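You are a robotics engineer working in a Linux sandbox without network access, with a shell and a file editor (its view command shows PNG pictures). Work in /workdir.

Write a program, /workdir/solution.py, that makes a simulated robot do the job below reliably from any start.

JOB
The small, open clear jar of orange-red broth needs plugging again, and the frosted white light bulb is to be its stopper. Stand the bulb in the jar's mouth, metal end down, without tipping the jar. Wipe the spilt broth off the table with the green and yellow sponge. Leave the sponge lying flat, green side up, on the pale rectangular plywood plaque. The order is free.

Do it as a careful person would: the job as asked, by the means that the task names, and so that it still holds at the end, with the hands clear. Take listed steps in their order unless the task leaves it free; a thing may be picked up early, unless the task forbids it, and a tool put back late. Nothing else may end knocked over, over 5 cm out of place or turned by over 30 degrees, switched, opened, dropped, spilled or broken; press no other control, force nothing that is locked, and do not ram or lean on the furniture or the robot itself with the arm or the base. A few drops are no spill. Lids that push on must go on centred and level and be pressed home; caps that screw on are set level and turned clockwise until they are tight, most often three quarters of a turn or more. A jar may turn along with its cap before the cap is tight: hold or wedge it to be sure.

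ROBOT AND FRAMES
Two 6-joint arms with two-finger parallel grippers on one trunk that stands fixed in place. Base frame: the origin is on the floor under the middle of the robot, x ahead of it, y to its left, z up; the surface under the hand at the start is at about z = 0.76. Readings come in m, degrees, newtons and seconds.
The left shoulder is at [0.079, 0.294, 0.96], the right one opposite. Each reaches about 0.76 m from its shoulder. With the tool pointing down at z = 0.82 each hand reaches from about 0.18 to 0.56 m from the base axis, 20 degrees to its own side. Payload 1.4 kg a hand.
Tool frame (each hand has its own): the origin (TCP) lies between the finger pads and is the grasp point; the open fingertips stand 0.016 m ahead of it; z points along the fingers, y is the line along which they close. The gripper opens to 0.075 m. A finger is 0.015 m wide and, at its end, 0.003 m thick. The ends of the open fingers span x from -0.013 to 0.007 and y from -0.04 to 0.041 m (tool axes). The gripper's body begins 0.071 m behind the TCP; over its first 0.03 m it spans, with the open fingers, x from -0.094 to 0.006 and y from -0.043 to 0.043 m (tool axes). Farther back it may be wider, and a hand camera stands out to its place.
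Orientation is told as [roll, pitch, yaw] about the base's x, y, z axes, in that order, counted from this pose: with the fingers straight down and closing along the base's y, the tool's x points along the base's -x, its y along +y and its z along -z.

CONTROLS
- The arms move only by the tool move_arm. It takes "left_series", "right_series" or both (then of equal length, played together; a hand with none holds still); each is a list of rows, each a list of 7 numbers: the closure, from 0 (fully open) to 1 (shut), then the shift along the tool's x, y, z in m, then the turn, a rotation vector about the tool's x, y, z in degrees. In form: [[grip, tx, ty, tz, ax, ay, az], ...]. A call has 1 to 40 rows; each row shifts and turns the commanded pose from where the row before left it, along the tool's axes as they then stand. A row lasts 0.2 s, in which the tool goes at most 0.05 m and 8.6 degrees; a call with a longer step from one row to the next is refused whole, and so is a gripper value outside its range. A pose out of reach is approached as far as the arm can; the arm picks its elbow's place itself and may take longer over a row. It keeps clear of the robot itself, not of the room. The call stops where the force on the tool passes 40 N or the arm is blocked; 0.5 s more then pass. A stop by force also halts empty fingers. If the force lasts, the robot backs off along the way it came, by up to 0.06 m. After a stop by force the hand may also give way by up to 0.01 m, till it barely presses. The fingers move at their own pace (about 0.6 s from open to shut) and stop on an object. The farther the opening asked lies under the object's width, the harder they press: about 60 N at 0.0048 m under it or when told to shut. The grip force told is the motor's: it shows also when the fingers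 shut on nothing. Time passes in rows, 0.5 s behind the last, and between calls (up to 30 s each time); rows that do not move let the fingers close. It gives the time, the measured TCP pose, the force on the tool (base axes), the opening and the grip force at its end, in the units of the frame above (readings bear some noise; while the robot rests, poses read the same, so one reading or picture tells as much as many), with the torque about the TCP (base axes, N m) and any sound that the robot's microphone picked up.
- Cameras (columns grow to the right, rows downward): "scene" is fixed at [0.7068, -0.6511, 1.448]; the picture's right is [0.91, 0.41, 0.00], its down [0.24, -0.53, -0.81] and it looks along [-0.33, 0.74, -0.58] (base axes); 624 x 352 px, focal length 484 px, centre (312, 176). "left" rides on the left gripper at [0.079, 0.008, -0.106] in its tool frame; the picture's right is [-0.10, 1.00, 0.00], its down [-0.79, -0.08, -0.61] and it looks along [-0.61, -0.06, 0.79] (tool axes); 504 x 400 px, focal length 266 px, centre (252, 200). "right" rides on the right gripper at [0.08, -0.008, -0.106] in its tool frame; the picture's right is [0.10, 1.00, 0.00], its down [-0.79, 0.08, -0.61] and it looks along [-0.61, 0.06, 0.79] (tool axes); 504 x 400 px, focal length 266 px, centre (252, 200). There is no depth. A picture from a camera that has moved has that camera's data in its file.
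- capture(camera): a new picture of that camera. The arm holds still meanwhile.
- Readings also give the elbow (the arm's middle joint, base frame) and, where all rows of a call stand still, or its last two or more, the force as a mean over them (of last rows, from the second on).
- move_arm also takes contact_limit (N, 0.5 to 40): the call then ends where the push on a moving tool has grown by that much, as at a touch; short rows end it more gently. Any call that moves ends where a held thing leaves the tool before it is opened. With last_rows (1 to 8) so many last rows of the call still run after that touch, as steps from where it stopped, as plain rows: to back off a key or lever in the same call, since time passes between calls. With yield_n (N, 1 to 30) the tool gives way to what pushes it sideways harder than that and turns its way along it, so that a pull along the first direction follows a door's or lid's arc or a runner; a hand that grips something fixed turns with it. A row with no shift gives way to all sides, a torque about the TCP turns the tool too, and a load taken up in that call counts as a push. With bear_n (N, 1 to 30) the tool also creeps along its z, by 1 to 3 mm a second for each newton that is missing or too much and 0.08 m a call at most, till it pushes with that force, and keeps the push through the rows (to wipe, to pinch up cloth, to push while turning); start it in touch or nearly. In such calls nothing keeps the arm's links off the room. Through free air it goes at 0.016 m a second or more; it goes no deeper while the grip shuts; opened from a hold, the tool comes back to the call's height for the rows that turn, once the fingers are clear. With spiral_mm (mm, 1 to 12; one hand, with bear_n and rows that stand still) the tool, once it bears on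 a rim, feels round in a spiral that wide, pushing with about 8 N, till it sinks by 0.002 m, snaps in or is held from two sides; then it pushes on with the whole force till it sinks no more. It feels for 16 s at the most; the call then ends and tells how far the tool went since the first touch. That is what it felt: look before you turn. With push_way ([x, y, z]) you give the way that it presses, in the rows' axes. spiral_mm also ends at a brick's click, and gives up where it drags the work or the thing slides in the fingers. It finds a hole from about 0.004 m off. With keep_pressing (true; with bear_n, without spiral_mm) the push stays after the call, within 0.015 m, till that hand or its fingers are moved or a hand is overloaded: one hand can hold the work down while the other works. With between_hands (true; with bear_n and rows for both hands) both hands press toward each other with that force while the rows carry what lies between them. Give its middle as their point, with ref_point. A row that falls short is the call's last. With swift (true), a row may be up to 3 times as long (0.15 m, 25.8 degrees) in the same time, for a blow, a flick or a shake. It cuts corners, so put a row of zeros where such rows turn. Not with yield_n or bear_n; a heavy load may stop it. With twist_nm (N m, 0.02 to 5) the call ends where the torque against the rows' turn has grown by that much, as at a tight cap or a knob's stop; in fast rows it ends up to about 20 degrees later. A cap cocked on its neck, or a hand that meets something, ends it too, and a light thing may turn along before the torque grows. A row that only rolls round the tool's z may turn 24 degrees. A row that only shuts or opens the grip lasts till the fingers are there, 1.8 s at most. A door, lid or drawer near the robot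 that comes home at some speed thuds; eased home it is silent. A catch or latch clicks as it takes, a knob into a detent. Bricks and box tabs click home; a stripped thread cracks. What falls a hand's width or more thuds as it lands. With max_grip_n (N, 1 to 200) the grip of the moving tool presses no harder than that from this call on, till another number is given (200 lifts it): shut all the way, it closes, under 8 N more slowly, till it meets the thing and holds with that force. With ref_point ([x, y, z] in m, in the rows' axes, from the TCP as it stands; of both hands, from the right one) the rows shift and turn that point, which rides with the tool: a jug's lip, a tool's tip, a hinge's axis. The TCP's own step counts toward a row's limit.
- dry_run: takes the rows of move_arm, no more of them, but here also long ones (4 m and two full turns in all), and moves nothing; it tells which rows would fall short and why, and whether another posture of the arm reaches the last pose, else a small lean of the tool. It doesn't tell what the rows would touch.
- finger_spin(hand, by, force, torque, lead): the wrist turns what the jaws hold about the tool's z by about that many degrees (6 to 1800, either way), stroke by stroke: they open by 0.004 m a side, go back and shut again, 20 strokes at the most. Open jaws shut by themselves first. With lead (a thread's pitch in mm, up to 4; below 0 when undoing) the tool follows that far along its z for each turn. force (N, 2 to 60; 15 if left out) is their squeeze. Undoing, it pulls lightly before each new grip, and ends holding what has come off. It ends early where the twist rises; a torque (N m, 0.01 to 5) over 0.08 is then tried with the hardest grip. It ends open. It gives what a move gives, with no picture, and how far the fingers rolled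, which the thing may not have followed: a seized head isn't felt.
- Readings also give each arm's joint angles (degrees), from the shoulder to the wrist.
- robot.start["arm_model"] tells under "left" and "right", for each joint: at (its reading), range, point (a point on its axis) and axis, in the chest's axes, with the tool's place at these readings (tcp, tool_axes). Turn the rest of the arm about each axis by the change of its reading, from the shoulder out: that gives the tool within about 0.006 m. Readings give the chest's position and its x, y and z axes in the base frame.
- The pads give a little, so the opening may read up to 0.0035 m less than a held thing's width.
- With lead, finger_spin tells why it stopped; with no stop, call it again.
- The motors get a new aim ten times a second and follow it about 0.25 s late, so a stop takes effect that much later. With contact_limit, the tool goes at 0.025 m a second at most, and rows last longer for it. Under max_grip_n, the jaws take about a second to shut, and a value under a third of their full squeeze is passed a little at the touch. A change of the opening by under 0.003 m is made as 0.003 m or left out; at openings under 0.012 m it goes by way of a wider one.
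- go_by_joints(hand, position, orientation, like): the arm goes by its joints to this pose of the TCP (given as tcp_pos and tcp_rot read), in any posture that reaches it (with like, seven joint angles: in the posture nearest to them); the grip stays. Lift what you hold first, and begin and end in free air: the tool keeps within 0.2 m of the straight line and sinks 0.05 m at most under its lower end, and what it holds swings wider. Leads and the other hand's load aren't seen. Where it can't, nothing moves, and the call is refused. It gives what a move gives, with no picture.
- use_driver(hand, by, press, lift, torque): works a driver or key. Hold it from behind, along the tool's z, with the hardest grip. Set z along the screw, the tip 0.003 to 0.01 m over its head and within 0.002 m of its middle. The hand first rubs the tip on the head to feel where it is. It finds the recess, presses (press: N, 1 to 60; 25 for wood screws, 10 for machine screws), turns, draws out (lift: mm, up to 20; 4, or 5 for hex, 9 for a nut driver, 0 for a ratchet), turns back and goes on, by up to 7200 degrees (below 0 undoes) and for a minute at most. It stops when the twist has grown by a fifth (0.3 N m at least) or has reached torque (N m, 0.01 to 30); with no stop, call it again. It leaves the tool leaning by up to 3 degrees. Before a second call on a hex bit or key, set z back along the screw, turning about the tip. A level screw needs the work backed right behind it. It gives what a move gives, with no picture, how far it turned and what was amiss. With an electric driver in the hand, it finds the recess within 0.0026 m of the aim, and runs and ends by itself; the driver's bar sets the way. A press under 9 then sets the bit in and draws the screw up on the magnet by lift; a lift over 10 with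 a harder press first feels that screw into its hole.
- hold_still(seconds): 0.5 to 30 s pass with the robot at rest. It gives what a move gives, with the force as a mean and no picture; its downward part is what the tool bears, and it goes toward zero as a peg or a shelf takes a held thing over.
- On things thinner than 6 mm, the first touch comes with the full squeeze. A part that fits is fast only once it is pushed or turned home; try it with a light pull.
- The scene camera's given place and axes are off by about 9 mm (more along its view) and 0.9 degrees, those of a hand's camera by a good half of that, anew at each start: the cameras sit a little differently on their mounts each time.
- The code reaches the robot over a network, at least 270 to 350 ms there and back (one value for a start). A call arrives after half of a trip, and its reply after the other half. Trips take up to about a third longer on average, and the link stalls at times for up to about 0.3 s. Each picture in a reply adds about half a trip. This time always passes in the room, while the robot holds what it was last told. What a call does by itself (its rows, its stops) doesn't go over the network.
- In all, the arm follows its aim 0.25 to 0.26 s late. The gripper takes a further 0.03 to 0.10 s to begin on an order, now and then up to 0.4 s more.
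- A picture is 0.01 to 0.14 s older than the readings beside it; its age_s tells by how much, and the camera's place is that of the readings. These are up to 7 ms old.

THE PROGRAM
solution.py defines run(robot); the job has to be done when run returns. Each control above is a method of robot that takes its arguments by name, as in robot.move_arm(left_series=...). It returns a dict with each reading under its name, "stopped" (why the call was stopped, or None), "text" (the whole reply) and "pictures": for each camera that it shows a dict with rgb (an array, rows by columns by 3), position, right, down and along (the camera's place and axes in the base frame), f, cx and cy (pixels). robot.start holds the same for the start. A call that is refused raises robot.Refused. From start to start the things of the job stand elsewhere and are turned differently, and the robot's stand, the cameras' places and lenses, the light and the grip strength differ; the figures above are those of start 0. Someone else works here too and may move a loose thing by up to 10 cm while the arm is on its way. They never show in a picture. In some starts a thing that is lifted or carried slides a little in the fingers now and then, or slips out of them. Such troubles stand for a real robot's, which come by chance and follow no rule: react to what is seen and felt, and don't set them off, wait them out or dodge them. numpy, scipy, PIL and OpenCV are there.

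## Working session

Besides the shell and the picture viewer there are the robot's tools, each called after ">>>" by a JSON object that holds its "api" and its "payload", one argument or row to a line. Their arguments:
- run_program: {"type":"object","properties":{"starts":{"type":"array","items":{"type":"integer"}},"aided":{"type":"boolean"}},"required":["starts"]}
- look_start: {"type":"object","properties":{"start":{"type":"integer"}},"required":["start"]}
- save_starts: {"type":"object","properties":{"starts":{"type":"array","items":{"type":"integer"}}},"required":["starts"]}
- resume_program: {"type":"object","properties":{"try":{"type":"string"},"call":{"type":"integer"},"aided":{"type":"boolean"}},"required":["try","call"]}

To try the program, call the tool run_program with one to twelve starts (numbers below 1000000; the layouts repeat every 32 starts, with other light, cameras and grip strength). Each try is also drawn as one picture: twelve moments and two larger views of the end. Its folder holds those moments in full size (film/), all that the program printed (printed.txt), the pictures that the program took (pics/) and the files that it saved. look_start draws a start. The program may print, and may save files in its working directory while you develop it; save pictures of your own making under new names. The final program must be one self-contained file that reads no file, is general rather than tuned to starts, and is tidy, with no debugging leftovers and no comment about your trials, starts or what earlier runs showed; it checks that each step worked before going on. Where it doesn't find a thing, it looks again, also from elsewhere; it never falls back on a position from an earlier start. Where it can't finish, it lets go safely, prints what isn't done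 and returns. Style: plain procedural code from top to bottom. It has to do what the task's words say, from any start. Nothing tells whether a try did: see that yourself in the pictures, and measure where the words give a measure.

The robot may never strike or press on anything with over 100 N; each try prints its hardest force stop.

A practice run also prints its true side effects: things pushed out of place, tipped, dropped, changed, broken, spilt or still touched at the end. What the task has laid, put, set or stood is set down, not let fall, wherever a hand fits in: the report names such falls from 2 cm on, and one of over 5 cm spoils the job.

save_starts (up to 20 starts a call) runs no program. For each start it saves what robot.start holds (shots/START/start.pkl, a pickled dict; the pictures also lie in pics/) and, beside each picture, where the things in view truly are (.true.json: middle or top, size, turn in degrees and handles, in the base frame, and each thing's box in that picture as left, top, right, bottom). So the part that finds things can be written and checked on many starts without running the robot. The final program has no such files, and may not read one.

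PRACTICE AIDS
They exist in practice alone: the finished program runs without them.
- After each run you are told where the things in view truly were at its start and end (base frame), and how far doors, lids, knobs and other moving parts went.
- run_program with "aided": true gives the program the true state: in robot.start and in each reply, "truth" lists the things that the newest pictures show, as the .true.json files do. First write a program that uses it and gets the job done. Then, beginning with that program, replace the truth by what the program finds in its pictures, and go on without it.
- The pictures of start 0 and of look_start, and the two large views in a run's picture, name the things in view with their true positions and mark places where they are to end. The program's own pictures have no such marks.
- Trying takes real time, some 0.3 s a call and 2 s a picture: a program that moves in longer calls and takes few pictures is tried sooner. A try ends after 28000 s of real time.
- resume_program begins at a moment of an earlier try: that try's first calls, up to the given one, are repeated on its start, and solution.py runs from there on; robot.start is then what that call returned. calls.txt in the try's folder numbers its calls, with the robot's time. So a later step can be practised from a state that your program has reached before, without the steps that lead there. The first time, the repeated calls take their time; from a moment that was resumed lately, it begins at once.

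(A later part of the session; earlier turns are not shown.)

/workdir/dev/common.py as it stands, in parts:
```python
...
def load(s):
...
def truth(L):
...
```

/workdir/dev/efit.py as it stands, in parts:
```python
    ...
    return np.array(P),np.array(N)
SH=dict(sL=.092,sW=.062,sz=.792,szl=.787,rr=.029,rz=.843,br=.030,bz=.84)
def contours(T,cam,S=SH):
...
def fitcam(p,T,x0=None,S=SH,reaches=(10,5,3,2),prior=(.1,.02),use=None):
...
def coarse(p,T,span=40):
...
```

View /workdir/dev/m1.png

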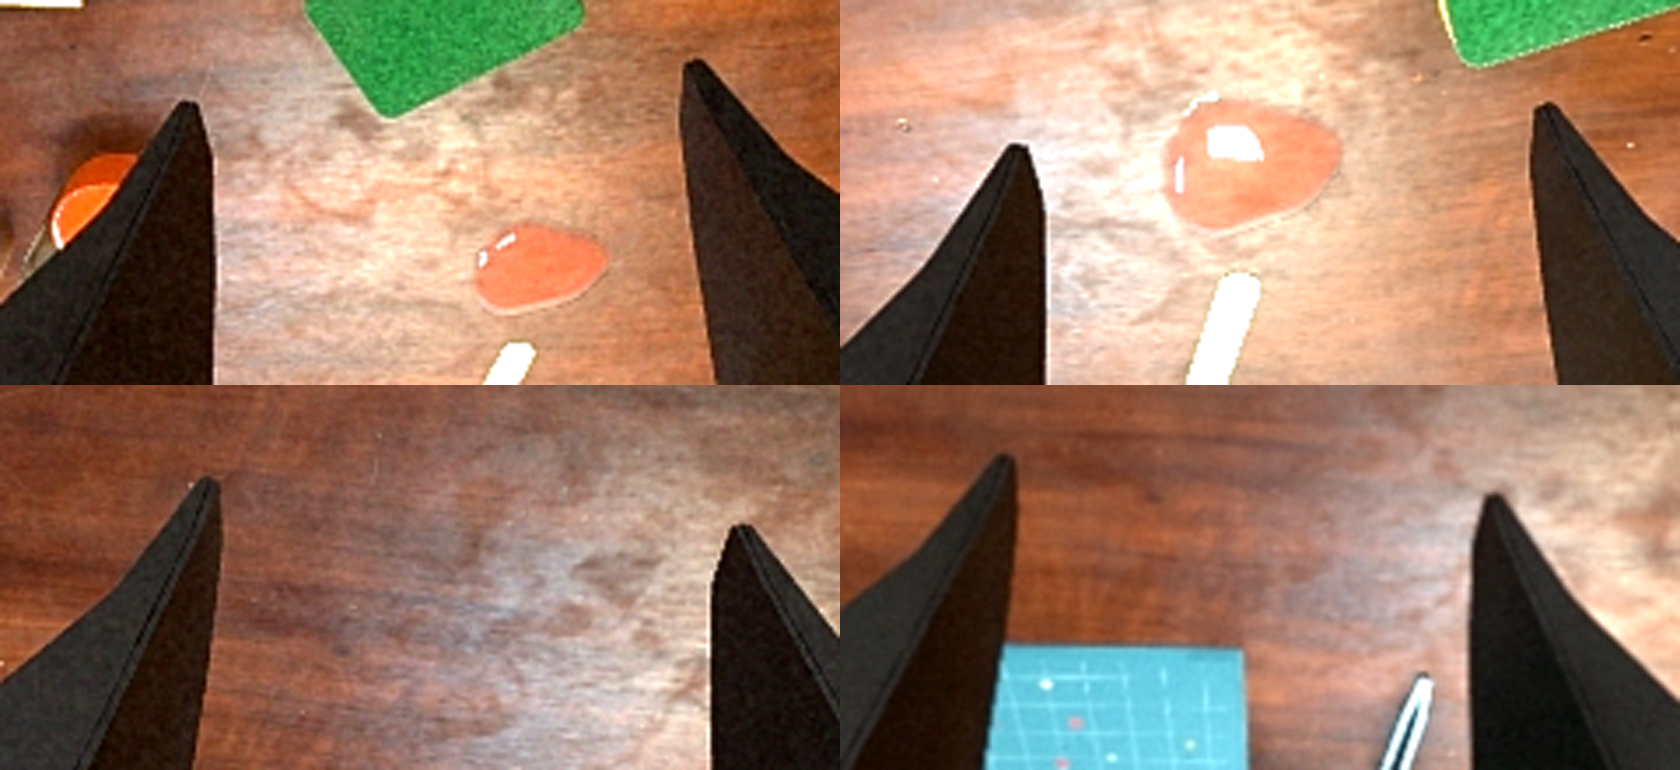

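>>> {"api": "run_program", "payload": {
  "starts": [2,4,8,10,17,19],
  "aided": true
}}

```text
start 2: the program ran to its end; ended at 70 s after 51 calls; force stops 0; side effects: sponge was laid on the spill, not wiped over it; picture: runs/004_start2/film.png
truly, at the start (base frame, m): frosted bulb middle [0.48, -0.19, 0.817], turned -90.0 degrees; bead jar top [0.633, -0.023, 0.764], turned 176.0 degrees; sponge middle [0.354, 0.171, 0.776]; plywood plaque top [0.412, 0.027, 0.772], turned -128.0 degrees; plywood plaque middle [0.412, 0.027, 0.766], turned -40.0 degrees; tweezers arm middle [0.601, -0.435, 0.764], turned to -0.0 degrees (shut 0.0, open 4.0); tweezers middle [0.611, -0.427, 0.764], turned -90.0 degrees; hard rubber glue board middle [0.64, -0.61, 0.761], turned -88.0 degrees; bead jar middle [0.633, -0.023, 0.809], turned 176.0 degrees; wide craft stick middle [0.664, 0.063, 0.761], turned -23.0 degrees; white mixing cup middle [0.48, -0.19, 0.79], turned -90.0 degrees; plywood disc middle [0.6, -0.8, 0.763], turned -50.0 degrees; plastic grass tuft middle [0.726, -0.467, 0.769], turned -102.0 degrees
truly, at the end (base frame, m): frosted bulb middle [0.48, -0.19, 0.817], turned -90.0 degrees; bead jar top [0.633, -0.023, 0.764], turned 176.0 degrees; sponge middle [0.354, 0.171, 0.776]; plywood plaque top [0.412, 0.027, 0.772], turned -128.0 degrees; white mixing cup middle [0.48, -0.19, 0.79], turned -90.0 degrees; tweezers middle [0.611, -0.427, 0.764], turned -90.0 degrees; tweezers arm middle [0.601, -0.435, 0.764], turned to -0.0 degrees (shut 0.0, open 4.0); plywood plaque middle [0.412, 0.027, 0.766], turned -40.0 degrees; hard rubber glue board middle [0.64, -0.61, 0.761], turned -88.0 degrees; sanding block middle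 [0.555, 0.56, 0.775], turned -90.0 degrees; bead jar middle [0.633, -0.023, 0.809], turned 176.0 degrees
truly, parts that move: tweezers arm turns from 0 (shut) to 4 (open) degrees: -0 at the start, -0 to -0 on the way, -0 at the end
.1, -2.7, 0.3] None 6.8
left cmd [0.28 0.2  0.9 ] err [ 0.0007  0.0001 -0.001 ] rot err [-0.9  0.1 -0.5] F [1.5, -1.6, 1.3] None 10.0
left cmd [0.28 0.2  0.9 ] err [-0.0013  0.     -0.001 ] rot err [ 0.4 -0.5  0.5] F [-3.3, -0.2, -1.1] None 14.1
left cmd [0.36 0.16 0.96] err [-0.0006  0.0001  0.0024] rot err [-0.3  0.  -0.3] F [-3.6, 3.2, -2.7] None 17.3
left cmd [0.42 0.12 0.94] err [-0.0012  0.0039 -0.0001] rot err [0.5 0.2 0.7] F [-5.7, 3.3, -2.0] None 19.5
left cmd [0.3  0.   0.93] err [ 0.0011 -0.0033 -0.0003] rot err [-0.6 -0.  -0.8] F [-1.6, 3.5, -1.1] None 22.2
left cmd [ 0.3  -0.1   0.95] err [0.0027 0.0024 0.0016] rot err [-0.3 -0.4  0.6] F [-2.0, 4.0, -0.5] None 24.6
left cmd [ 0.4  -0.1   0.98] err [-0.0013 -0.0009  0.0005] rot err [ 0.1 -0.1 -0. ] F [-0.5, 0.4, -0.3] None 27.1
left cmd [0.35 0.25 0.9 ] err [ 0.0021  0.0012 -0.0012] rot err [ 0.6  0.6 -0.3] F [3.9, -0.5, 0.2] None 31.2
left cmd [0.3  0.3  0.96] err [-0.0034 -0.002  -0.0048] rot err [-0.4  0.7 -0.8] F [-0.3, -0.3, -1.7] None 33.6
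left cmd [0.25 0.35 0.98] err [-0.0008 -0.0035  0.0022] rot err [-0.2 -0.3  0.6] F [0.2, -0.9, -1.8] None 35.8
right cmd [ 0.3  -0.25  0.98] err [ 0.0001  0.0022 -0.0029] rot err [-0.   0.1  0.1] F [0.6, -1.0, -0.6] None 39.1
right cmd [ 0.3  -0.25  0.93] err [ 0.0005 -0.0024  0.0034] rot err [-0.4  0.2 -0.2] F [3.1, 1.4, 2.1] None 41.7
right cmd [ 0.3  -0.25  0.93] err [-0.0017  0.     -0.0014] rot err [ 0.2 -0.2  0. ] F [-4.3, 1.9, -2.2] None 44.2
right cmd [ 0.3  -0.2   0.93] err [ 0.001  -0.0001 -0.0001] rot err [0.3 0.2 0.3] F [-3.5, -4.0, -3.0] None 48.0
right cmd [ 0.32 -0.25  0.96] err [-0.0026 -0.0007 -0.0003] rot err [ 0.1 -0.  -0.5] F [-1.4, 2.2, -2.3] None 51.2
right cmd [ 0.36 -0.25  0.92] err [ 0.0046 -0.0001  0.0034] rot err [-0.7 -0.5  0.2] F [-1.2, 0.0, 2.3] None 53.1
right cmd [ 0.3  -0.1   0.98] err [-0.0031 -0.001   0.0004] rot err [0.7 0.4 0.5] F [-2.0, -2.4, -1.6] None 55.9
right cmd [ 0.3  -0.1   0.98] err [ 0.0011  0.0012 -0.0004] rot err [-0.4  0.4 -0.2] F [2.4, 1.2, 2.0] None 58.3
right cmd [ 0.42 -0.1   0.98] err [-0.0009 -0.0015  0.0016] rot err [ 0.2 -1.  -0.5] F [-4.0, -1.2, -1.7] None 61.1
right cmd [ 0.52 -0.2   0.98] err [-0.0006 -0.0011  0.0003] rot err [-0.2  0.4 -0.2] F [-5.9, 1.0, -2.1] None 63.7
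right cmd [ 0.55 -0.2   0.96] err [ 0.0015  0.0015 -0.0076] rot err [-0.4  0.5  0.6] F [5.7, 0.4, 1.0] None 65.8
right cmd [ 0.4  -0.35  0.98] err [0.001  0.0021 0.0028] rot err [ 0.8 -0.4 -0.4] F [3.9, -0.4, 1.3] None 69.0

start 4: the program ran to its end; ended at 71 s after 51 calls; force stops 0; side effects: sponge was laid on the spill, not wiped over it; picture: runs/004_start4/film.png
truly, at the start (base frame, m): frosted bulb middle [0.53, -0.14, 0.817], turned -90.0 degrees; bead jar top [0.618, -0.032, 0.764], turned 85.0 degrees; sponge middle [0.372, 0.101, 0.776]; plywood plaque top [0.366, -0.082, 0.772], turned 95.0 degrees; plywood plaque middle [0.366, -0.082, 0.766], turned -177.0 degrees; bead jar middle [0.618, -0.032, 0.809], turned 85.0 degrees; wide craft stick middle [0.714, 0.113, 0.761], turned -23.0 degrees; tweezers arm middle [0.651, -0.385, 0.764], turned to -0.0 degrees (shut 0.0, open 4.0); tweezers middle [0.661, -0.377, 0.764], turned -90.0 degrees; white mixing cup middle [0.53, -0.14, 0.79], turned -90.0 degrees; hard rubber glue board middle [0.69, -0.56, 0.761], turned -88.0 degrees; plywood disc middle [0.65, -0.75, 0.763], turned -50.0 degrees
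truly, at the end (base frame, m): frosted bulb middle [0.53, -0.14, 0.817], turned -90.0 degrees; bead jar top [0.618, -0.032, 0.764], turned 85.0 degrees; sponge middle [0.372, 0.101, 0.776]; plywood plaque top [0.366, -0.082, 0.772], turned 95.0 degrees; white mixing cup middle [0.53, -0.14, 0.79], turned -90.0 degrees; tweezers middle [0.661, -0.377, 0.764], turned -90.0 degrees; tweezers arm middle [0.651, -0.385, 0.764], turned to -0.0 degrees (shut 0.0, open 4.0); plywood plaque middle [0.366, -0.082, 0.766], turned -177.0 degrees; bead jar middle [0.618, -0.032, 0.809], turned 85.0 degrees; plastic grass tuft middle [0.776, -0.417, 0.769], turned -102.0 degrees
truly, parts that move: tweezers arm turns from 0 (shut) to 4 (open) degrees: -0 at the start, -0 to -0 on the way, -0 at the end; glue gun trigger turns from 0 (shut) to 20 (open) degrees: -0 at the start, -0 to -0 on the way, -0 at the end
 -0.1 -0. ] F [2.9, -2.6, 0.6] None 7.0
left cmd [0.28 0.2  0.9 ] err [-0.0011  0.0011 -0.0015] rot err [-0.9  0.1 -0.5] F [2.2, 0.0, 0.9] None 10.2
left cmd [0.28 0.2  0.9 ] err [-0.0009  0.0007 -0.0003] rot err [ 0.3 -0.1  0.6] F [0.2, -1.6, 0.8] None 14.3
left cmd [0.36 0.16 0.96] err [-0.0003 -0.0014  0.0011] rot err [-0.5 -0.2 -0.5] F [-3.5, 1.8, -1.7] None 17.5
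left cmd [0.42 0.12 0.94] err [-0.0013  0.0025 -0.0007] rot err [0.9 0.3 0.9] F [-2.9, 2.3, -1.8] None 19.7
left cmd [0.3  0.   0.93] err [-0.0003  0.0004  0.003 ] rot err [-0.7  0.2 -1. ] F [-2.9, 4.5, -2.0] None 22.5
left cmd [ 0.3  -0.1   0.95] err [ 0.0027  0.0019 -0.0004] rot err [-0.1 -0.6  0.8] F [-2.4, 5.4, -1.6] None 24.8
left cmd [ 0.4  -0.1   0.98] err [-0.001  -0.0035  0.001 ] rot err [-0.1 -0.1 -0.1] F [-5.7, 5.3, -2.9] None 27.2
left cmd [0.35 0.25 0.9 ] err [0.0036 0.0006 0.0009] rot err [ 0.8  0.1 -0. ] F [2.9, -0.7, 0.4] None 31.5
left cmd [0.3  0.3  0.96] err [-0.0046  0.0003 -0.0056] rot err [-0.5  1.  -0.7] F [0.6, -1.5, -2.7] None 33.8
left cmd [0.25 0.35 0.98] err [ 0.0021 -0.0009  0.0023] rot err [-0.2 -0.2  0.3] F [-1.2, -0.6, -2.6] None 36.1
right cmd [ 0.3  -0.25  0.98] err [-0.0013  0.0002 -0.0017] rot err [0.2 0.4 0.3] F [0.0, 0.7, -0.7] None 39.6
right cmd [ 0.3  -0.25  0.93] err [ 0.0023 -0.0006  0.0024] rot err [-0.6 -0.1 -0.5] F [4.0, 1.1, 1.3] None 42.3
right cmd [ 0.3  -0.25  0.93] err [-0.0017 -0.0008 -0.0021] rot err [-0.1 -0.2 -0.2] F [-2.8, 2.3, -1.9] None 44.9
right cmd [ 0.3  -0.2   0.93] err [0.     0.0009 0.0003] rot err [ 0.7 -0.1  0.9] F [-1.4, -2.5, -0.6] None 48.6
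right cmd [ 0.32 -0.25  0.96] err [0.0016 0.0003 0.0017] rot err [-0.2 -0.3 -1.2] F [-1.2, 1.5, -0.3] None 51.8
right cmd [ 0.36 -0.25  0.92] err [ 0.0008 -0.0022  0.0026] rot err [-0.4 -0.3  0.7] F [0.6, -0.4, 2.6] None 53.8
right cmd [ 0.3  -0.1   0.98] err [-0.0026  0.0018 -0.0045] rot err [0.4 0.6 0.3] F [-2.4, -3.5, -2.8] None 56.6
right cmd [ 0.3  -0.1   0.98] err [0.0007 0.0001 0.0027] rot err [ 0.1  0.5 -0.1] F [1.9, 2.0, 1.6] None 59.0
right cmd [ 0.42 -0.1   0.98] err [0.0008 0.     0.0025] rot err [ 0.1 -0.8 -0.6] F [-8.0, -2.4, -3.9] None 61.7
right cmd [ 0.52 -0.2   0.98] err [-0.0022 -0.0015  0.0019] rot err [-0.4 -0.  -0.1] F [-6.7, 1.1, -2.3] None 64.3
right cmd [ 0.55 -0.2   0.96] err [ 0.0025  0.0023 -0.0072] rot err [-0.3  0.7  0.4] F [9.2, 0.4, 0.8] None 66.6
right cmd [ 0.4  -0.35  0.98] err [0.0029 0.0003 0.0008] rot err [ 0.9 -0.8 -0.3] F [3.2, -1.7, 0.8] None 69.7

start 8: the program ran to its end; ended at 71 s after 51 calls; force stops 0; side effects: sponge was laid on the spill, not wiped over it; picture: runs/004_start8/film.png
truly, at the start (base frame, m): frosted bulb middle [0.48, -0.14, 0.817], turned -90.0 degrees; bead jar top [0.603, 0.017, 0.764], turned -29.0 degrees; sponge middle [0.397, 0.206, 0.776]; plywood plaque top [0.353, -0.083, 0.772], turned 27.0 degrees; plywood plaque middle [0.353, -0.083, 0.766], turned 115.0 degrees; bead jar middle [0.603, 0.017, 0.809], turned -29.0 degrees; white mixing cup middle [0.48, -0.14, 0.79], turned -90.0 degrees; tweezers arm middle [0.601, -0.385, 0.764], turned to -0.0 degrees (shut 0.0, open 4.0); tweezers middle [0.611, -0.377, 0.764], turned -90.0 degrees; wide craft stick middle [0.664, 0.113, 0.761], turned -23.0 degrees; hard rubber glue board middle [0.64, -0.56,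 0.761], turned -88.0 degrees
truly, at the end (base frame, m): frosted bulb middle [0.48, -0.14, 0.817], turned -90.0 degrees; bead jar top [0.603, 0.017, 0.764], turned -29.0 degrees; sponge middle [0.397, 0.206, 0.776]; plywood plaque top [0.353, -0.083, 0.772], turned 27.0 degrees; tweezers middle [0.611, -0.377, 0.764], turned -90.0 degrees; tweezers arm middle [0.601, -0.385, 0.764], turned to -0.0 degrees (shut 0.0, open 4.0); white mixing cup middle [0.48, -0.14, 0.79], turned -90.0 degrees; plywood plaque middle [0.353, -0.083, 0.766], turned 115.0 degrees; hard rubber glue board middle [0.64, -0.56, 0.761], turned -88.0 degrees; plastic grass tuft middle [0.726, -0.417, 0.769], turned -102.0 degrees
truly, parts that move: tweezers arm turns from 0 (shut) to 4 (open) degrees: -0 at the start, -0 to -0 on the way, -0 at the end
F [2.4, -1.6, 1.2] None 6.6
left cmd [0.28 0.2  0.9 ] err [-0.0009 -0.0002  0.0001] rot err [-0.8 -0.1 -0.3] F [3.9, -0.8, 1.8] None 9.8
left cmd [0.28 0.2  0.9 ] err [-0.0001  0.0007 -0.0007] rot err [ 0.3 -0.4  0.6] F [2.4, -1.8, 1.2] None 14.0
left cmd [0.36 0.16 0.96] err [-0.0007  0.0001  0.0006] rot err [-0.5 -0.1 -0.5] F [-2.9, 1.9, -1.2] None 17.3
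left cmd [0.42 0.12 0.94] err [-0.0021  0.0033 -0.0004] rot err [0.8 0.4 1.1] F [-3.2, 2.2, -0.7] None 19.5
left cmd [0.3  0.   0.93] err [-0.0007 -0.0012  0.0012] rot err [-0.9 -0.  -0.9] F [-1.6, 3.2, -0.8] None 22.2
left cmd [ 0.3  -0.1   0.95] err [0.0033 0.0016 0.0017] rot err [ 0.2 -0.4  0.8] F [-2.4, 4.1, -1.6] None 24.7
left cmd [ 0.4  -0.1   0.98] err [-0.0019 -0.0045 -0.0003] rot err [ 0.  -0.3 -0.2] F [-3.6, 4.3, -2.6] None 27.1
left cmd [0.35 0.25 0.9 ] err [ 0.0067  0.0008 -0.0006] rot err [ 0.4  0.3 -0.4] F [2.5, -1.5, 1.9] None 31.3
left cmd [0.3  0.3  0.96] err [-0.0047 -0.0013 -0.0046] rot err [-0.6  0.9 -0.6] F [0.0, -0.4, -2.7] None 33.7
left cmd [0.25 0.35 0.98] err [-0.0004 -0.0008  0.0012] rot err [-0.2 -0.1  0.7] F [-0.7, -1.5, -2.5] None 36.0
right cmd [ 0.3  -0.25  0.98] err [-0.0024 -0.0008 -0.0004] rot err [-0.1  0.1  0.1] F [-3.4, -1.2, -2.1] None 39.0
right cmd [ 0.3  -0.25  0.93] err [0.0024 0.0012 0.0004] rot err [-0.2  0.1 -0.1] F [3.9, -0.2, 1.7] None 41.6
right cmd [ 0.3  -0.25  0.93] err [-0.0011 -0.0005 -0.002 ] rot err [-0.   0.   0.1] F [0.2, 0.9, -1.4] None 44.2
right cmd [ 0.3  -0.2   0.93] err [ 0.0005 -0.0009  0.0007] rot err [ 0.5 -0.1  0.1] F [-2.4, -1.9, -0.9] None 48.0
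right cmd [ 0.32 -0.25  0.96] err [0.0011 0.0014 0.0026] rot err [-0.5 -0.5 -0.5] F [-1.5, 1.4, -0.5] None 51.2
right cmd [ 0.36 -0.25  0.92] err [ 0.0007 -0.0008  0.0023] rot err [-0.3  0.1  0.3] F [0.1, -0.1, 2.4] None 53.2
right cmd [ 0.3  -0.1   0.98] err [-0.0019  0.0004 -0.0023] rot err [0.9 0.2 0.3] F [-2.1, -1.6, -1.8] None 56.0
right cmd [ 0.3  -0.1   0.98] err [ 0.0009 -0.0007 -0.0007] rot err [-0.5  0.7  0. ] F [2.8, 2.4, 2.7] None 58.4
right cmd [ 0.42 -0.1   0.98] err [-0.0018  0.0002  0.0039] rot err [ 0.  -1.  -0.3] F [-4.3, -0.4, -2.4] None 61.2
right cmd [ 0.52 -0.2   0.98] err [ 0.0013 -0.0014 -0.0002] rot err [-0.3  0.1 -0.2] F [-0.3, 0.8, -0.5] None 63.8
right cmd [ 0.55 -0.2   0.96] err [ 0.0013  0.0025 -0.0074] rot err [-0.   1.   0.3] F [5.9, -0.6, 1.1] None 66.0
right cmd [ 0.4  -0.35  0.98] err [0.0022 0.0004 0.0021] rot err [ 0.5 -0.9 -0.1] F [4.8, -1.3, 2.1] None 69.2

start 10: the program ran to its end; ended at 67 s after 51 calls; force stops 0; side effects: sponge was laid on the spill, not wiped over it; picture: runs/004_start10/film.png
truly, at the start (base frame, m): frosted bulb middle [0.53, -0.14, 0.817], turned -90.0 degrees; bead jar top [0.609, -0.012, 0.764], turned -27.0 degrees; sponge middle [0.386, 0.072, 0.776]; plywood plaque top [0.357, -0.098, 0.772], turned 102.0 degrees; plywood plaque middle [0.357, -0.098, 0.766], turned -170.0 degrees; bead jar middle [0.609, -0.012, 0.809], turned -27.0 degrees; white mixing cup middle [0.53, -0.14, 0.79], turned -90.0 degrees; wide craft stick middle [0.714, 0.113, 0.761], turned -23.0 degrees
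truly, at the end (base frame, m): frosted bulb middle [0.53, -0.14, 0.817], turned -90.0 degrees; bead jar top [0.609, -0.012, 0.764], turned -27.0 degrees; sponge middle [0.386, 0.072, 0.776]; plywood plaque top [0.357, -0.098, 0.772], turned 102.0 degrees; white mixing cup middle [0.53, -0.14, 0.79], turned -90.0 degrees; tweezers middle [0.661, -0.377, 0.764], turned -90.0 degrees; tweezers arm middle [0.651, -0.385, 0.764], turned to -0.0 degrees (shut 0.0, open 4.0); plywood plaque middle [0.357, -0.098, 0.766], turned -170.0 degrees; hard rubber glue board middle [0.69, -0.56, 0.761], turned -88.0 degrees; plastic grass tuft middle [0.776, -0.417, 0.769], turned -102.0 degrees; bead jar middle [0.609, -0.012, 0.809], turned -27.0 degrees
truly, parts that move: tweezers arm turns from 0 (shut) to 4 (open) degrees: -0 at the start, -0 to -0 on the way, -0 at the end
rr [ 0.7 -0.  -0.2] F [2.6, -1.8, 1.2] None 6.9
left cmd [0.28 0.2  0.9 ] err [ 0.0018 -0.0009  0.0004] rot err [-0.7 -0.7 -0.6] F [1.1, -0.2, 1.8] None 9.9
left cmd [0.28 0.2  0.9 ] err [-0.0024  0.0018 -0.0025] rot err [0.5 0.3 0.7] F [-3.4, 0.3, -1.1] None 14.0
left cmd [0.36 0.16 0.96] err [-0.0011 -0.0007  0.0014] rot err [-0.5 -0.2 -0.5] F [-3.0, 1.6, -1.8] None 17.0
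left cmd [0.42 0.12 0.94] err [-0.0011  0.0027  0.    ] rot err [0.7 0.7 0.7] F [-2.7, 1.3, -0.7] None 19.1
left cmd [0.3  0.   0.93] err [ 0.0009 -0.0006  0.0007] rot err [-0.9 -0.5 -0.9] F [0.2, -0.1, 0.3] None 21.7
left cmd [ 0.3  -0.1   0.95] err [0.002  0.0009 0.0017] rot err [-0.  -0.2  0.9] F [-1.3, 1.8, 0.5] None 23.9
left cmd [ 0.4  -0.1   0.98] err [-0.0026 -0.0013  0.0011] rot err [ 0.1 -0.1 -0.1] F [-5.4, 4.9, -2.5] None 26.2
left cmd [0.35 0.25 0.9 ] err [ 0.0068 -0.0003 -0.0034] rot err [0.6 0.2 0.2] F [2.8, -0.6, 0.3] None 30.3
left cmd [0.3  0.3  0.96] err [-0.0032 -0.0011 -0.0032] rot err [-0.6  0.3 -0.8] F [0.0, -0.7, -2.2] None 32.5
left cmd [0.25 0.35 0.98] err [ 0.0005 -0.0002 -0.0007] rot err [-0.  -0.1  0.4] F [-0.2, -1.9, -2.1] None 34.6
right cmd [ 0.3  -0.25  0.98] err [-0.004  -0.0021  0.    ] rot err [0.1 0.4 0.3] F [-2.4, 0.0, -1.1] None 37.6
right cmd [ 0.3  -0.25  0.93] err [0.0043 0.002  0.0015] rot err [-0.5 -0.3 -0.5] F [2.5, 0.6, 2.1] None 40.1
right cmd [ 0.3  -0.25  0.93] err [-0.0012  0.0001 -0.0032] rot err [0.1 0.  0.1] F [-2.6, 1.2, -1.1] None 42.5
right cmd [ 0.3  -0.2   0.93] err [0.0001 0.0001 0.0006] rot err [ 0.4 -0.2  0.6] F [-1.2, -2.1, 0.4] None 46.2
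right cmd [ 0.32 -0.25  0.96] err [ 0.0001 -0.0004 -0.0011] rot err [-0.   0.4 -0.7] F [-2.0, 1.3, -2.3] None 49.2
right cmd [ 0.36 -0.25  0.92] err [ 0.0026 -0.0006  0.008 ] rot err [-0.7 -0.7  0.3] F [0.0, 0.2, 1.8] None 51.1
right cmd [ 0.3  -0.1   0.98] err [-0.0024 -0.0018 -0.0047] rot err [1.1 0.4 0.7] F [-1.8, -1.9, -2.9] None 53.7
right cmd [ 0.3  -0.1   0.98] err [0.0007 0.0024 0.0007] rot err [-0.7  0.7  0. ] F [2.2, 1.0, 1.3] None 56.0
right cmd [ 0.42 -0.1   0.98] err [-0.0012 -0.0012  0.0036] rot err [ 0.1 -1.  -0.8] F [-3.7, -1.3, -1.7] None 58.6
right cmd [ 0.52 -0.2   0.98] err [ 0.0006 -0.0004 -0.001 ] rot err [-0.1  0.1 -0.1] F [-6.0, -0.4, -2.9] None 61.1
right cmd [ 0.55 -0.2   0.96] err [ 0.0001  0.0014 -0.0078] rot err [-0.6  1.2  0.5] F [0.2, 0.3, 0.2] None 63.1
right cmd [ 0.4  -0.35  0.98] err [0.0019 0.0004 0.0013] rot err [ 1.3 -0.8 -0.2] F [2.7, 0.2, 0.5] None 66.2

start 17: the program ran to its end; ended at 69 s after 51 calls; force stops 0; side effects: sponge was laid on the spill, not wiped over it; picture: runs/004_start17/film.png
truly, at the start (base frame, m): frosted bulb middle [0.48, -0.14, 0.817], turned -90.0 degrees; bead jar top [0.638, -0.043, 0.764], turned -69.0 degrees; sponge middle [0.365, 0.076, 0.776]; plywood plaque top [0.305, -0.059, 0.772], turned 84.0 degrees; plywood plaque middle [0.305, -0.059, 0.766], turned 172.0 degrees; white mixing cup middle [0.48, -0.14, 0.79], turned -90.0 degrees; tweezers arm middle [0.601, -0.384, 0.764], turned to -0.0 degrees (shut 0.0, open 4.0); tweezers middle [0.611, -0.377, 0.764], turned -90.0 degrees; bead jar middle [0.638, -0.043, 0.809], turned -69.0 degrees; wide craft stick middle [0.663, 0.113, 0.761], turned -23.0 degrees; hard rubber glue board middle [0.64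, -0.56, 0.761], turned -88.0 degrees
truly, at the end (base frame, m): frosted bulb middle [0.48, -0.14, 0.817], turned -90.0 degrees; bead jar top [0.638, -0.043, 0.764], turned -69.0 degrees; sponge middle [0.365, 0.076, 0.776]; plywood plaque top [0.305, -0.059, 0.772], turned 84.0 degrees; white mixing cup middle [0.48, -0.14, 0.79], turned -90.0 degrees; tweezers middle [0.611, -0.377, 0.764], turned -90.0 degrees; tweezers arm middle [0.601, -0.384, 0.764], turned to -0.0 degrees (shut 0.0, open 4.0); plywood plaque middle [0.305, -0.059, 0.766], turned 172.0 degrees; hard rubber glue board middle [0.64, -0.56, 0.761], turned -88.0 degrees; plastic grass tuft middle [0.727, -0.417, 0.769], turned -102.0 degrees; bead jar middle [0.638, -0.043, 0.809], turned -69.0 degrees
truly, parts that move: tweezers arm turns from 0 (shut) to 4 (open) degrees: -0 at the start, -0 to -0 on the way, -0 at the end
 ] F [2.5, -1.8, 0.4] None 6.3
left cmd [0.28 0.2  0.9 ] err [ 0.0011 -0.0033  0.0021] rot err [-0.3 -0.6 -0.4] F [1.8, -1.8, 0.4] None 9.4
left cmd [0.28 0.2  0.9 ] err [-0.003   0.0015 -0.0003] rot err [ 0.3 -0.1  0.7] F [-1.8, 0.2, -1.4] None 13.6
left cmd [0.36 0.16 0.96] err [-0.002   0.0007  0.0009] rot err [-0.4  0.1 -0.5] F [-2.9, 2.7, -2.0] None 16.8
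left cmd [0.42 0.12 0.94] err [ 0.      0.0014 -0.0008] rot err [0.2 0.1 0.6] F [-6.0, 3.5, -1.7] None 19.2
left cmd [0.3  0.   0.93] err [ 0.     -0.0002 -0.0014] rot err [-0.5 -0.1 -0.6] F [-1.7, 4.4, -1.6] None 21.9
left cmd [ 0.3  -0.1   0.95] err [0.0019 0.0007 0.0024] rot err [-0.  -0.1  0.6] F [-1.2, 5.2, -0.8] None 24.2
left cmd [ 0.4  -0.1   0.98] err [-0.0007 -0.0029  0.0035] rot err [ 0.1 -0.1 -0.4] F [1.2, -3.9, 1.9] None 26.6
left cmd [0.35 0.25 0.9 ] err [ 0.0013  0.0008 -0.0048] rot err [0.6 0.4 0.2] F [2.0, -0.5, -0.2] None 30.8
left cmd [0.3  0.3  0.96] err [-0.0006 -0.0015 -0.004 ] rot err [-0.9  0.5 -0.4] F [-0.1, -1.0, -2.4] None 33.1
left cmd [0.25 0.35 0.98] err [-0.0001  0.0005 -0.001 ] rot err [ 0.1 -0.2  0.1] F [1.0, -0.6, -2.5] None 35.4
right cmd [ 0.3  -0.25  0.98] err [-0.0003  0.0013  0.0002] rot err [ 0.2 -0.2  0. ] F [-0.6, -1.4, -0.9] None 38.5
right cmd [ 0.3  -0.25  0.93] err [ 0.0008 -0.0005  0.    ] rot err [-0.4  0.5 -0.2] F [4.2, 2.0, 3.1] None 41.0
right cmd [ 0.3  -0.25  0.93] err [-0.0019 -0.0017 -0.0024] rot err [-0.1 -0.2  0.2] F [-2.3, 1.3, -1.6] None 43.5
right cmd [ 0.3  -0.2   0.93] err [-0.0004  0.0003  0.0004] rot err [0.6 0.1 0.4] F [-1.2, -2.6, -1.8] None 47.2
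right cmd [ 0.32 -0.25  0.96] err [0.     0.0005 0.0004] rot err [-0.5 -0.1 -0.7] F [-3.0, 1.5, -3.0] None 50.3
right cmd [ 0.36 -0.25  0.92] err [ 0.0016 -0.0007  0.0044] rot err [-0.5 -0.4  0.5] F [0.5, 1.0, 1.6] None 52.4
right cmd [ 0.3  -0.1   0.98] err [-0.0015  0.0006  0.0005] rot err [0.6 0.1 0.2] F [-1.7, -2.9, -1.1] None 55.0
right cmd [ 0.3  -0.1   0.98] err [ 0.0018 -0.0003 -0.0007] rot err [-0.2  0.6 -0.1] F [2.2, 2.5, 1.2] None 57.3
right cmd [ 0.42 -0.1   0.98] err [-0.002   0.0005  0.0027] rot err [ 0.5 -1.2 -0.5] F [-3.9, -1.5, -1.8] None 60.1
right cmd [ 0.52 -0.2   0.98] err [ 0.0004 -0.0003 -0.0022] rot err [-0.5  0.6  0. ] F [-5.9, -0.3, -1.7] None 62.6
right cmd [ 0.55 -0.2   0.96] err [ 0.0025  0.0004 -0.0076] rot err [-0.2  0.7  0.6] F [2.4, 0.7, 0.2] None 64.8
right cmd [ 0.4  -0.35  0.98] err [0.0016 0.003  0.002 ] rot err [ 0.8 -0.6 -0.1] F [3.7, -0.9, 0.8] None 67.9

start 19: the program ran to its end; ended at 70 s after 51 calls; force stops 0; side effects: sponge was laid on the spill, not wiped over it; picture: runs/004_start19/film.png
truly, at the start (base frame, m): frosted bulb middle [0.53, -0.09, 0.817], turned -90.0 degrees; bead jar top [0.612, 0.032, 0.764], turned -55.0 degrees; sponge middle [0.402, 0.308, 0.776]; plywood plaque top [0.398, -0.02, 0.772], turned -92.0 degrees; plywood plaque middle [0.398, -0.02, 0.766], turned -4.0 degrees; bead jar middle [0.612, 0.032, 0.809], turned -55.0 degrees; white mixing cup middle [0.53, -0.09, 0.79], turned -90.0 degrees; tweezers arm middle [0.651, -0.334, 0.764], turned to -0.0 degrees (shut 0.0, open 4.0); tweezers middle [0.661, -0.327, 0.764], turned -90.0 degrees
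truly, at the end (base frame, m): frosted bulb middle [0.53, -0.09, 0.817], turned -90.0 degrees; bead jar top [0.612, 0.032, 0.764], turned -55.0 degrees; sponge middle [0.402, 0.308, 0.776]; plywood plaque top [0.398, -0.02, 0.772], turned -92.0 degrees; tweezers arm middle [0.651, -0.334, 0.764], turned to -0.0 degrees (shut 0.0, open 4.0); tweezers middle [0.661, -0.327, 0.764], turned -90.0 degrees; white mixing cup middle [0.53, -0.09, 0.79], turned -90.0 degrees; plywood plaque middle [0.398, -0.02, 0.766], turned -4.0 degrees; hard rubber glue board middle [0.69, -0.51, 0.761], turned -88.0 degrees; plastic grass tuft middle [0.777, -0.367, 0.769], turned -102.0 degrees
truly, parts that move: tweezers arm turns from 0 (shut) to 4 (open) degrees: -0 at the start, -0 to -0 on the way, -0 at the end; glue gun trigger turns from 0 (shut) to 20 (open) degrees: -0 at the start, -0 to -0 on the way, -0 at the end
1.6, -3.0, 0.1] None 6.6
left cmd [0.28 0.2  0.9 ] err [ 0.0019 -0.0002  0.0004] rot err [-0.9  0.2 -0.2] F [2.9, -0.4, 0.4] None 9.8
left cmd [0.28 0.2  0.9 ] err [-0.003   0.0018 -0.0018] rot err [ 0.5 -0.3  0.4] F [-3.2, -1.0, -2.0] None 13.9
left cmd [0.36 0.16 0.96] err [ 0.0012 -0.0006  0.0016] rot err [-0.7  0.2 -0.4] F [-2.6, 1.1, 0.0] None 17.1
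left cmd [0.42 0.12 0.94] err [-0.001   0.0029  0.0008] rot err [0.8 0.2 0.8] F [-2.4, 1.3, -1.8] None 19.3
left cmd [0.3  0.   0.93] err [-0.0014 -0.0014  0.0005] rot err [-0.7 -0.1 -1. ] F [-3.2, 6.8, -2.0] None 22.2
left cmd [ 0.3  -0.1   0.95] err [ 0.001   0.0024 -0.0003] rot err [ 0.2 -0.4  0.7] F [-2.5, 5.6, -0.7] None 24.6
left cmd [ 0.4  -0.1   0.98] err [-0.0011 -0.004   0.0015] rot err [ 0.1 -0.1 -0.2] F [-5.1, 5.4, -3.3] None 27.0
left cmd [0.35 0.25 0.9 ] err [ 0.0063  0.0007 -0.0031] rot err [ 0.3  0.3 -0.2] F [3.3, -0.9, 1.2] None 31.2
left cmd [0.3  0.3  0.96] err [-0.0032 -0.0031 -0.0037] rot err [-0.6  0.7 -0.7] F [-0.4, -0.3, -3.2] None 33.6
left cmd [0.25 0.35 0.98] err [-0.001  -0.0003  0.0008] rot err [-0.4 -0.1  0.3] F [1.0, -1.6, -1.6] None 35.7
right cmd [ 0.3  -0.25  0.98] err [-0.0011 -0.0012  0.0001] rot err [ 0.1 -0.4  0.1] F [-2.5, -1.0, -0.9] None 38.7
right cmd [ 0.3  -0.25  0.93] err [0.0013 0.0011 0.001 ] rot err [-0.4  0.3 -0.3] F [0.5, 0.9, 1.4] None 41.3
right cmd [ 0.3  -0.25  0.93] err [-0.0008 -0.0008 -0.0028] rot err [-0.1 -0.  -0.2] F [-0.7, 1.3, -1.9] None 43.9
right cmd [ 0.3  -0.2   0.93] err [-0.0009  0.0009  0.0001] rot err [0.5 0.1 0.6] F [-3.4, -1.8, -2.7] None 47.4
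right cmd [ 0.32 -0.25  0.96] err [-0.0008 -0.0004 -0.001 ] rot err [-0.4  0.2 -0.6] F [-1.3, 1.9, -2.2] None 50.6
right cmd [ 0.36 -0.25  0.92] err [0.0024 0.0013 0.005 ] rot err [-0.4 -0.5  0.4] F [-0.6, 1.0, 1.5] None 52.6
right cmd [ 0.3  -0.1   0.98] err [-0.0006 -0.0005 -0.0009] rot err [0.9 0.  0.4] F [-2.0, -2.8, -1.5] None 55.5
right cmd [ 0.3  -0.1   0.98] err [0.0011 0.0005 0.0011] rot err [-0.3  0.4 -0.2] F [0.8, -0.1, -0.1] None 57.8
right cmd [ 0.42 -0.1   0.98] err [-0.0036 -0.0012  0.    ] rot err [-0.2 -0.6 -0.4] F [-4.4, -1.7, -1.5] None 60.6
right cmd [ 0.52 -0.2   0.98] err [ 0.0021 -0.0001  0.0006] rot err [-0.1  0.2 -0.1] F [-9.6, 0.2, -3.3] None 63.1
right cmd [ 0.55 -0.2   0.96] err [ 0.0023  0.0009 -0.0054] rot err [-0.4  0.5  0.3] F [4.6, -0.5, 1.2] None 65.3
right cmd [ 0.4  -0.35  0.98] err [ 0.0025  0.0028 -0.0015] rot err [ 1.2 -0.6  0. ] F [2.4, -0.3, 0.0] None 68.5
```

```bash
cd /workdir/dev; sed -i 's/rr=.029,rz=.843/rr=.0258,rz=.8427/' efit.py; cat > t5.py <<'E'
from efit import *
DOWN=np.diag([-1.,1,-1])
def axes(model,q):
    R=np.eye(3); t=np.zeros(3); P=[];A=[]
    for j in (0,1,3,4,5,6):
        p=np.array(model['point'][j])+[0,0,.96]; a=np.array(model['axis'][j]); P.append(R@p+t); A.append(R@a)
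        Q=Rotation.from_rotvec(a*np.radians(q[j]-model['at'][j])).as_matrix(); t=t+R@(p-Q@p); R=R@Q
    return np.array(P),np.array(A)
if __name__=='__main__':
  out=[]
  for s in (2,4,8,10,17,19):
    L=pickle.load(open(f'../runs/004_start{s}/log.pkl','rb')); T=truth(L[0][1]['truth']); 
    for k,r in L: T.update(truth(r.get('truth',[])))
    xt={}
    for i,(k,r) in enumerate(L):
        if k!='cap': last=r; continue
        (h,p),=r['pictures'].items()
        if h=='scene': continue
        C=np.stack([p['right'],p['down'],p['along']],1)
        x0=coarse(p,T) if h not in xt else np.r_[C@xt[h][:3],C@xt[h][3:]]
        x,M,info=fitcam(p,T,x0,reaches=(12,8,5,3,2),prior=(.1,.03))
        good=len(info)>=3 and max(v[1] for v in info.values())<.6
        if good: xt[h]=np.r_[C.T@x[:3],C.T@x[3:]]
        out.append(dict(s=s,h=h,i=i,x=x,M=M,p={a:b for a,b in p.items() if a!='rgb'},r={a:b for a,b in last.items() if a!='pictures'},model=L[0][1]['arm_model'][h],good=good,info=info))
    print(s,[(o['h'][0],int(o['good'])) for o in out if o['s']==s])
  pickle.dump(out,open('cal.pkl','wb'))
E
python3 t5.py; cat > t6.py <<'E'
from t5 import *
D=[o for o in pickle.load(open('cal.pkl','rb')) if o['good']]
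for o in D:
    h=o['h']; P,A=axes(o['model'],o['r'][h+'_joint angles']); c=o['p']['position']; C=np.stack([o['p']['right'],o['p']['down'],o['p']['along']],1)
    J=np.zeros((6,12)); J[:3,:6]=A.T; J[3:,:6]=np.cross(A,c-P).T; J[:3,6:9]=C; J[3:,9:]=C; o['J']=J; o['P']=P;o['A']=A
W=np.r_[[1/np.radians(.15)]*3,[1/.001]*3]; pr=np.r_[[np.radians(3)]*6,[np.radians(.4)]*3,[.004]*3]
for s in (2,4,8,10,17,19):
  for h in ('left','right'):
    d=[o for o in D if o['s']==s and o['h']==h]
    if len(d)<4: continue
    A=np.vstack([o['J']*W[:,None] for o in d]+[np.diag(1/pr)]); b=np.concatenate([o['x']*W for o in d]+[np.zeros(12)])
    v=np.linalg.lstsq(A,b,rcond=None)[0]; R=np.array([o['x']-o['J']@v for o in d])
    print(s,h,len(d),'dq',np.degrees(v[:6]).round(1),'mount',np.degrees(v[6:9]).round(1),(v[9:]*1e3).round(0),'res',np.degrees(R[:,:3]).std(0).round(2),(R[:,3:].std(0)*1e3).round(1))
E
python3 t6.py
```

```text
2 [('l', 1), ('l', 1), ('l', 0), ('l', 0), ('l', 0), ('l', 1), ('l', 1), ('l', 0), ('l', 0), ('l', 0), ('l', 0), ('l', 0), ('l', 0), ('r', 1), ('r', 1), ('r', 1), ('r', 1), ('r', 0), ('r', 1), ('r', 1), ('r', 1), ('r', 1), ('r', 1), ('r', 1), ('r', 1)]
4 [('l', 1), ('l', 1), ('l', 0), ('l', 0), ('l', 1), ('l', 1), ('l', 1), ('l', 1), ('l', 1), ('l', 0), ('l', 0), ('l', 0), ('l', 0), ('r', 1), ('r', 1), ('r', 1), ('r', 1), ('r', 1), ('r', 1), ('r', 1), ('r', 1), ('r', 1), ('r', 1), ('r', 1), ('r', 1)]
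8 [('l', 0), ('l', 1), ('l', 1), ('l', 0), ('l', 1), ('l', 1), ('l', 1), ('l', 1), ('l', 1), ('l', 0), ('l', 0), ('l', 0), ('l', 0), ('r', 1), ('r', 1), ('r', 1), ('r', 1), ('r', 1), ('r', 0), ('r', 1), ('r', 1), ('r', 1), ('r', 1), ('r', 1), ('r', 1)]
10 [('l', 1), ('l', 1), ('l', 1), ('l', 0), ('l', 1), ('l', 1), ('l', 1), ('l', 1), ('l', 1), ('l', 0), ('l', 1), ('l', 1), ('l', 1), ('r', 1), ('r', 1), ('r', 1), ('r', 1), ('r', 1), ('r', 0), ('r', 1), ('r', 1), ('r', 1), ('r', 1), ('r', 1), ('r', 1)]
17 [('l', 1), ('l', 1), ('l', 1), ('l', 0), ('l', 1), ('l', 1), ('l', 1), ('l', 1), ('l', 0), ('l', 0), ('l', 1), ('l', 1), ('l', 1), ('r', 1), ('r', 1), ('r', 0), ('r', 1), ('r', 1), ('r', 0), ('r', 1), ('r', 1), ('r', 1), ('r', 1), ('r', 1), ('r', 1)]
19 [('l', 1), ('l', 1), ('l', 1), ('l', 1), ('l', 0), ('l', 1), ('l', 1), ('l', 1), ('l', 1), ('l', 0), ('l', 1), ('l', 1), ('l', 1), ('r', 1), ('r', 1), ('r', 1), ('r', 0), ('r', 1), ('r', 1), ('r', 1), ('r', 1), ('r', 1), ('r', 1), ('r', 1), ('r', 1)]
2 left 4 dq [-3.5  3.6 -3.4  8.3 -0.9 -1.9] mount [-0.5 -1.  -0.9] [ 7.  6. 13.] res [0.19 0.29 0.12] [1.3 5.6 1.4]
2 right 11 dq [-0.2 -0.6  0.5 -0.4 -0.6  2. ] mount [-0.4 -0.2 -0. ] [-2. -5.  0.] res [0.19 0.15 0.23] [1.6 1.2 0.9]
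4 left 7 dq [-1.2  1.  -0.7  1.9 -1.7 -2.7] mount [0.4 0.5 0.3] [ 3. -1. -5.] res [0.35 0.25 0.18] [0.9 0.8 0.9]
4 right 12 dq [ 1.1 -0.9  0.9 -1.9  1.6 -3.5] mount [-0.7 -0.1 -0.1] [-1.  5. -3.] res [0.36 0.14 0.22] [1.7 1.7 1.6]
8 left 7 dq [-0.8  0.7 -1.1  2.1 -1.6  0.4] mount [-0.2  0.2  0. ] [ 4. -0.  1.] res [0.24 0.19 0.18] [0.7 1.6 1. ]
8 right 11 dq [ 0.1  0.5  0.   0.5  0.1 -3.9] mount [ 0.2 -0.2 -0.3] [ 4.  0. 11.] res [0.18 0.15 0.12] [1.1 1.1 1. ]
10 left 11 dq [ 0.6 -0.   0.3 -1.   1.   0.6] mount [-1.   0.5  0.6] [-7.  5. -3.] res [0.35 0.14 0.27] [1.7 2.  2. ]
10 right 11 dq [-0.3 -0.6  0.9 -0.9 -0.7  1.1] mount [-0.7 -0.1 -0.1] [ 2.  1. -3.] res [0.34 0.16 0.12] [0.8 1.4 1.4]
17 left 10 dq [-0.1 -0.1  0.  -1.  -0.4  1.6] mount [-1.2  0.   0. ] [ 0. -0.  4.] res [0.22 0.12 0.13] [0.5 1.5 1.5]
17 right 10 dq [-0.  -0.2  0.3  0.6  0.7  2.8] mount [-0.2  0.2  0.3] [-3.  2. -8.] res [0.11 0.2  0.18] [1.1 1.1 0.5]
19 left 11 dq [-0.6 -0.4  0.2 -0.9 -1.8 -0.4] mount [0.1 0.3 0.4] [-6.  1.  2.] res [0.35 0.28 0.33] [1.2 2.8 1.3]
19 right 11 dq [ 0.4 -1.7  1.7 -3.7  0.6 -0.2] mount [-0.5  0.1 -0.2] [10. -1. -0.] res [0.16 0.1  0.13] [1.  2.2 3. ]
```

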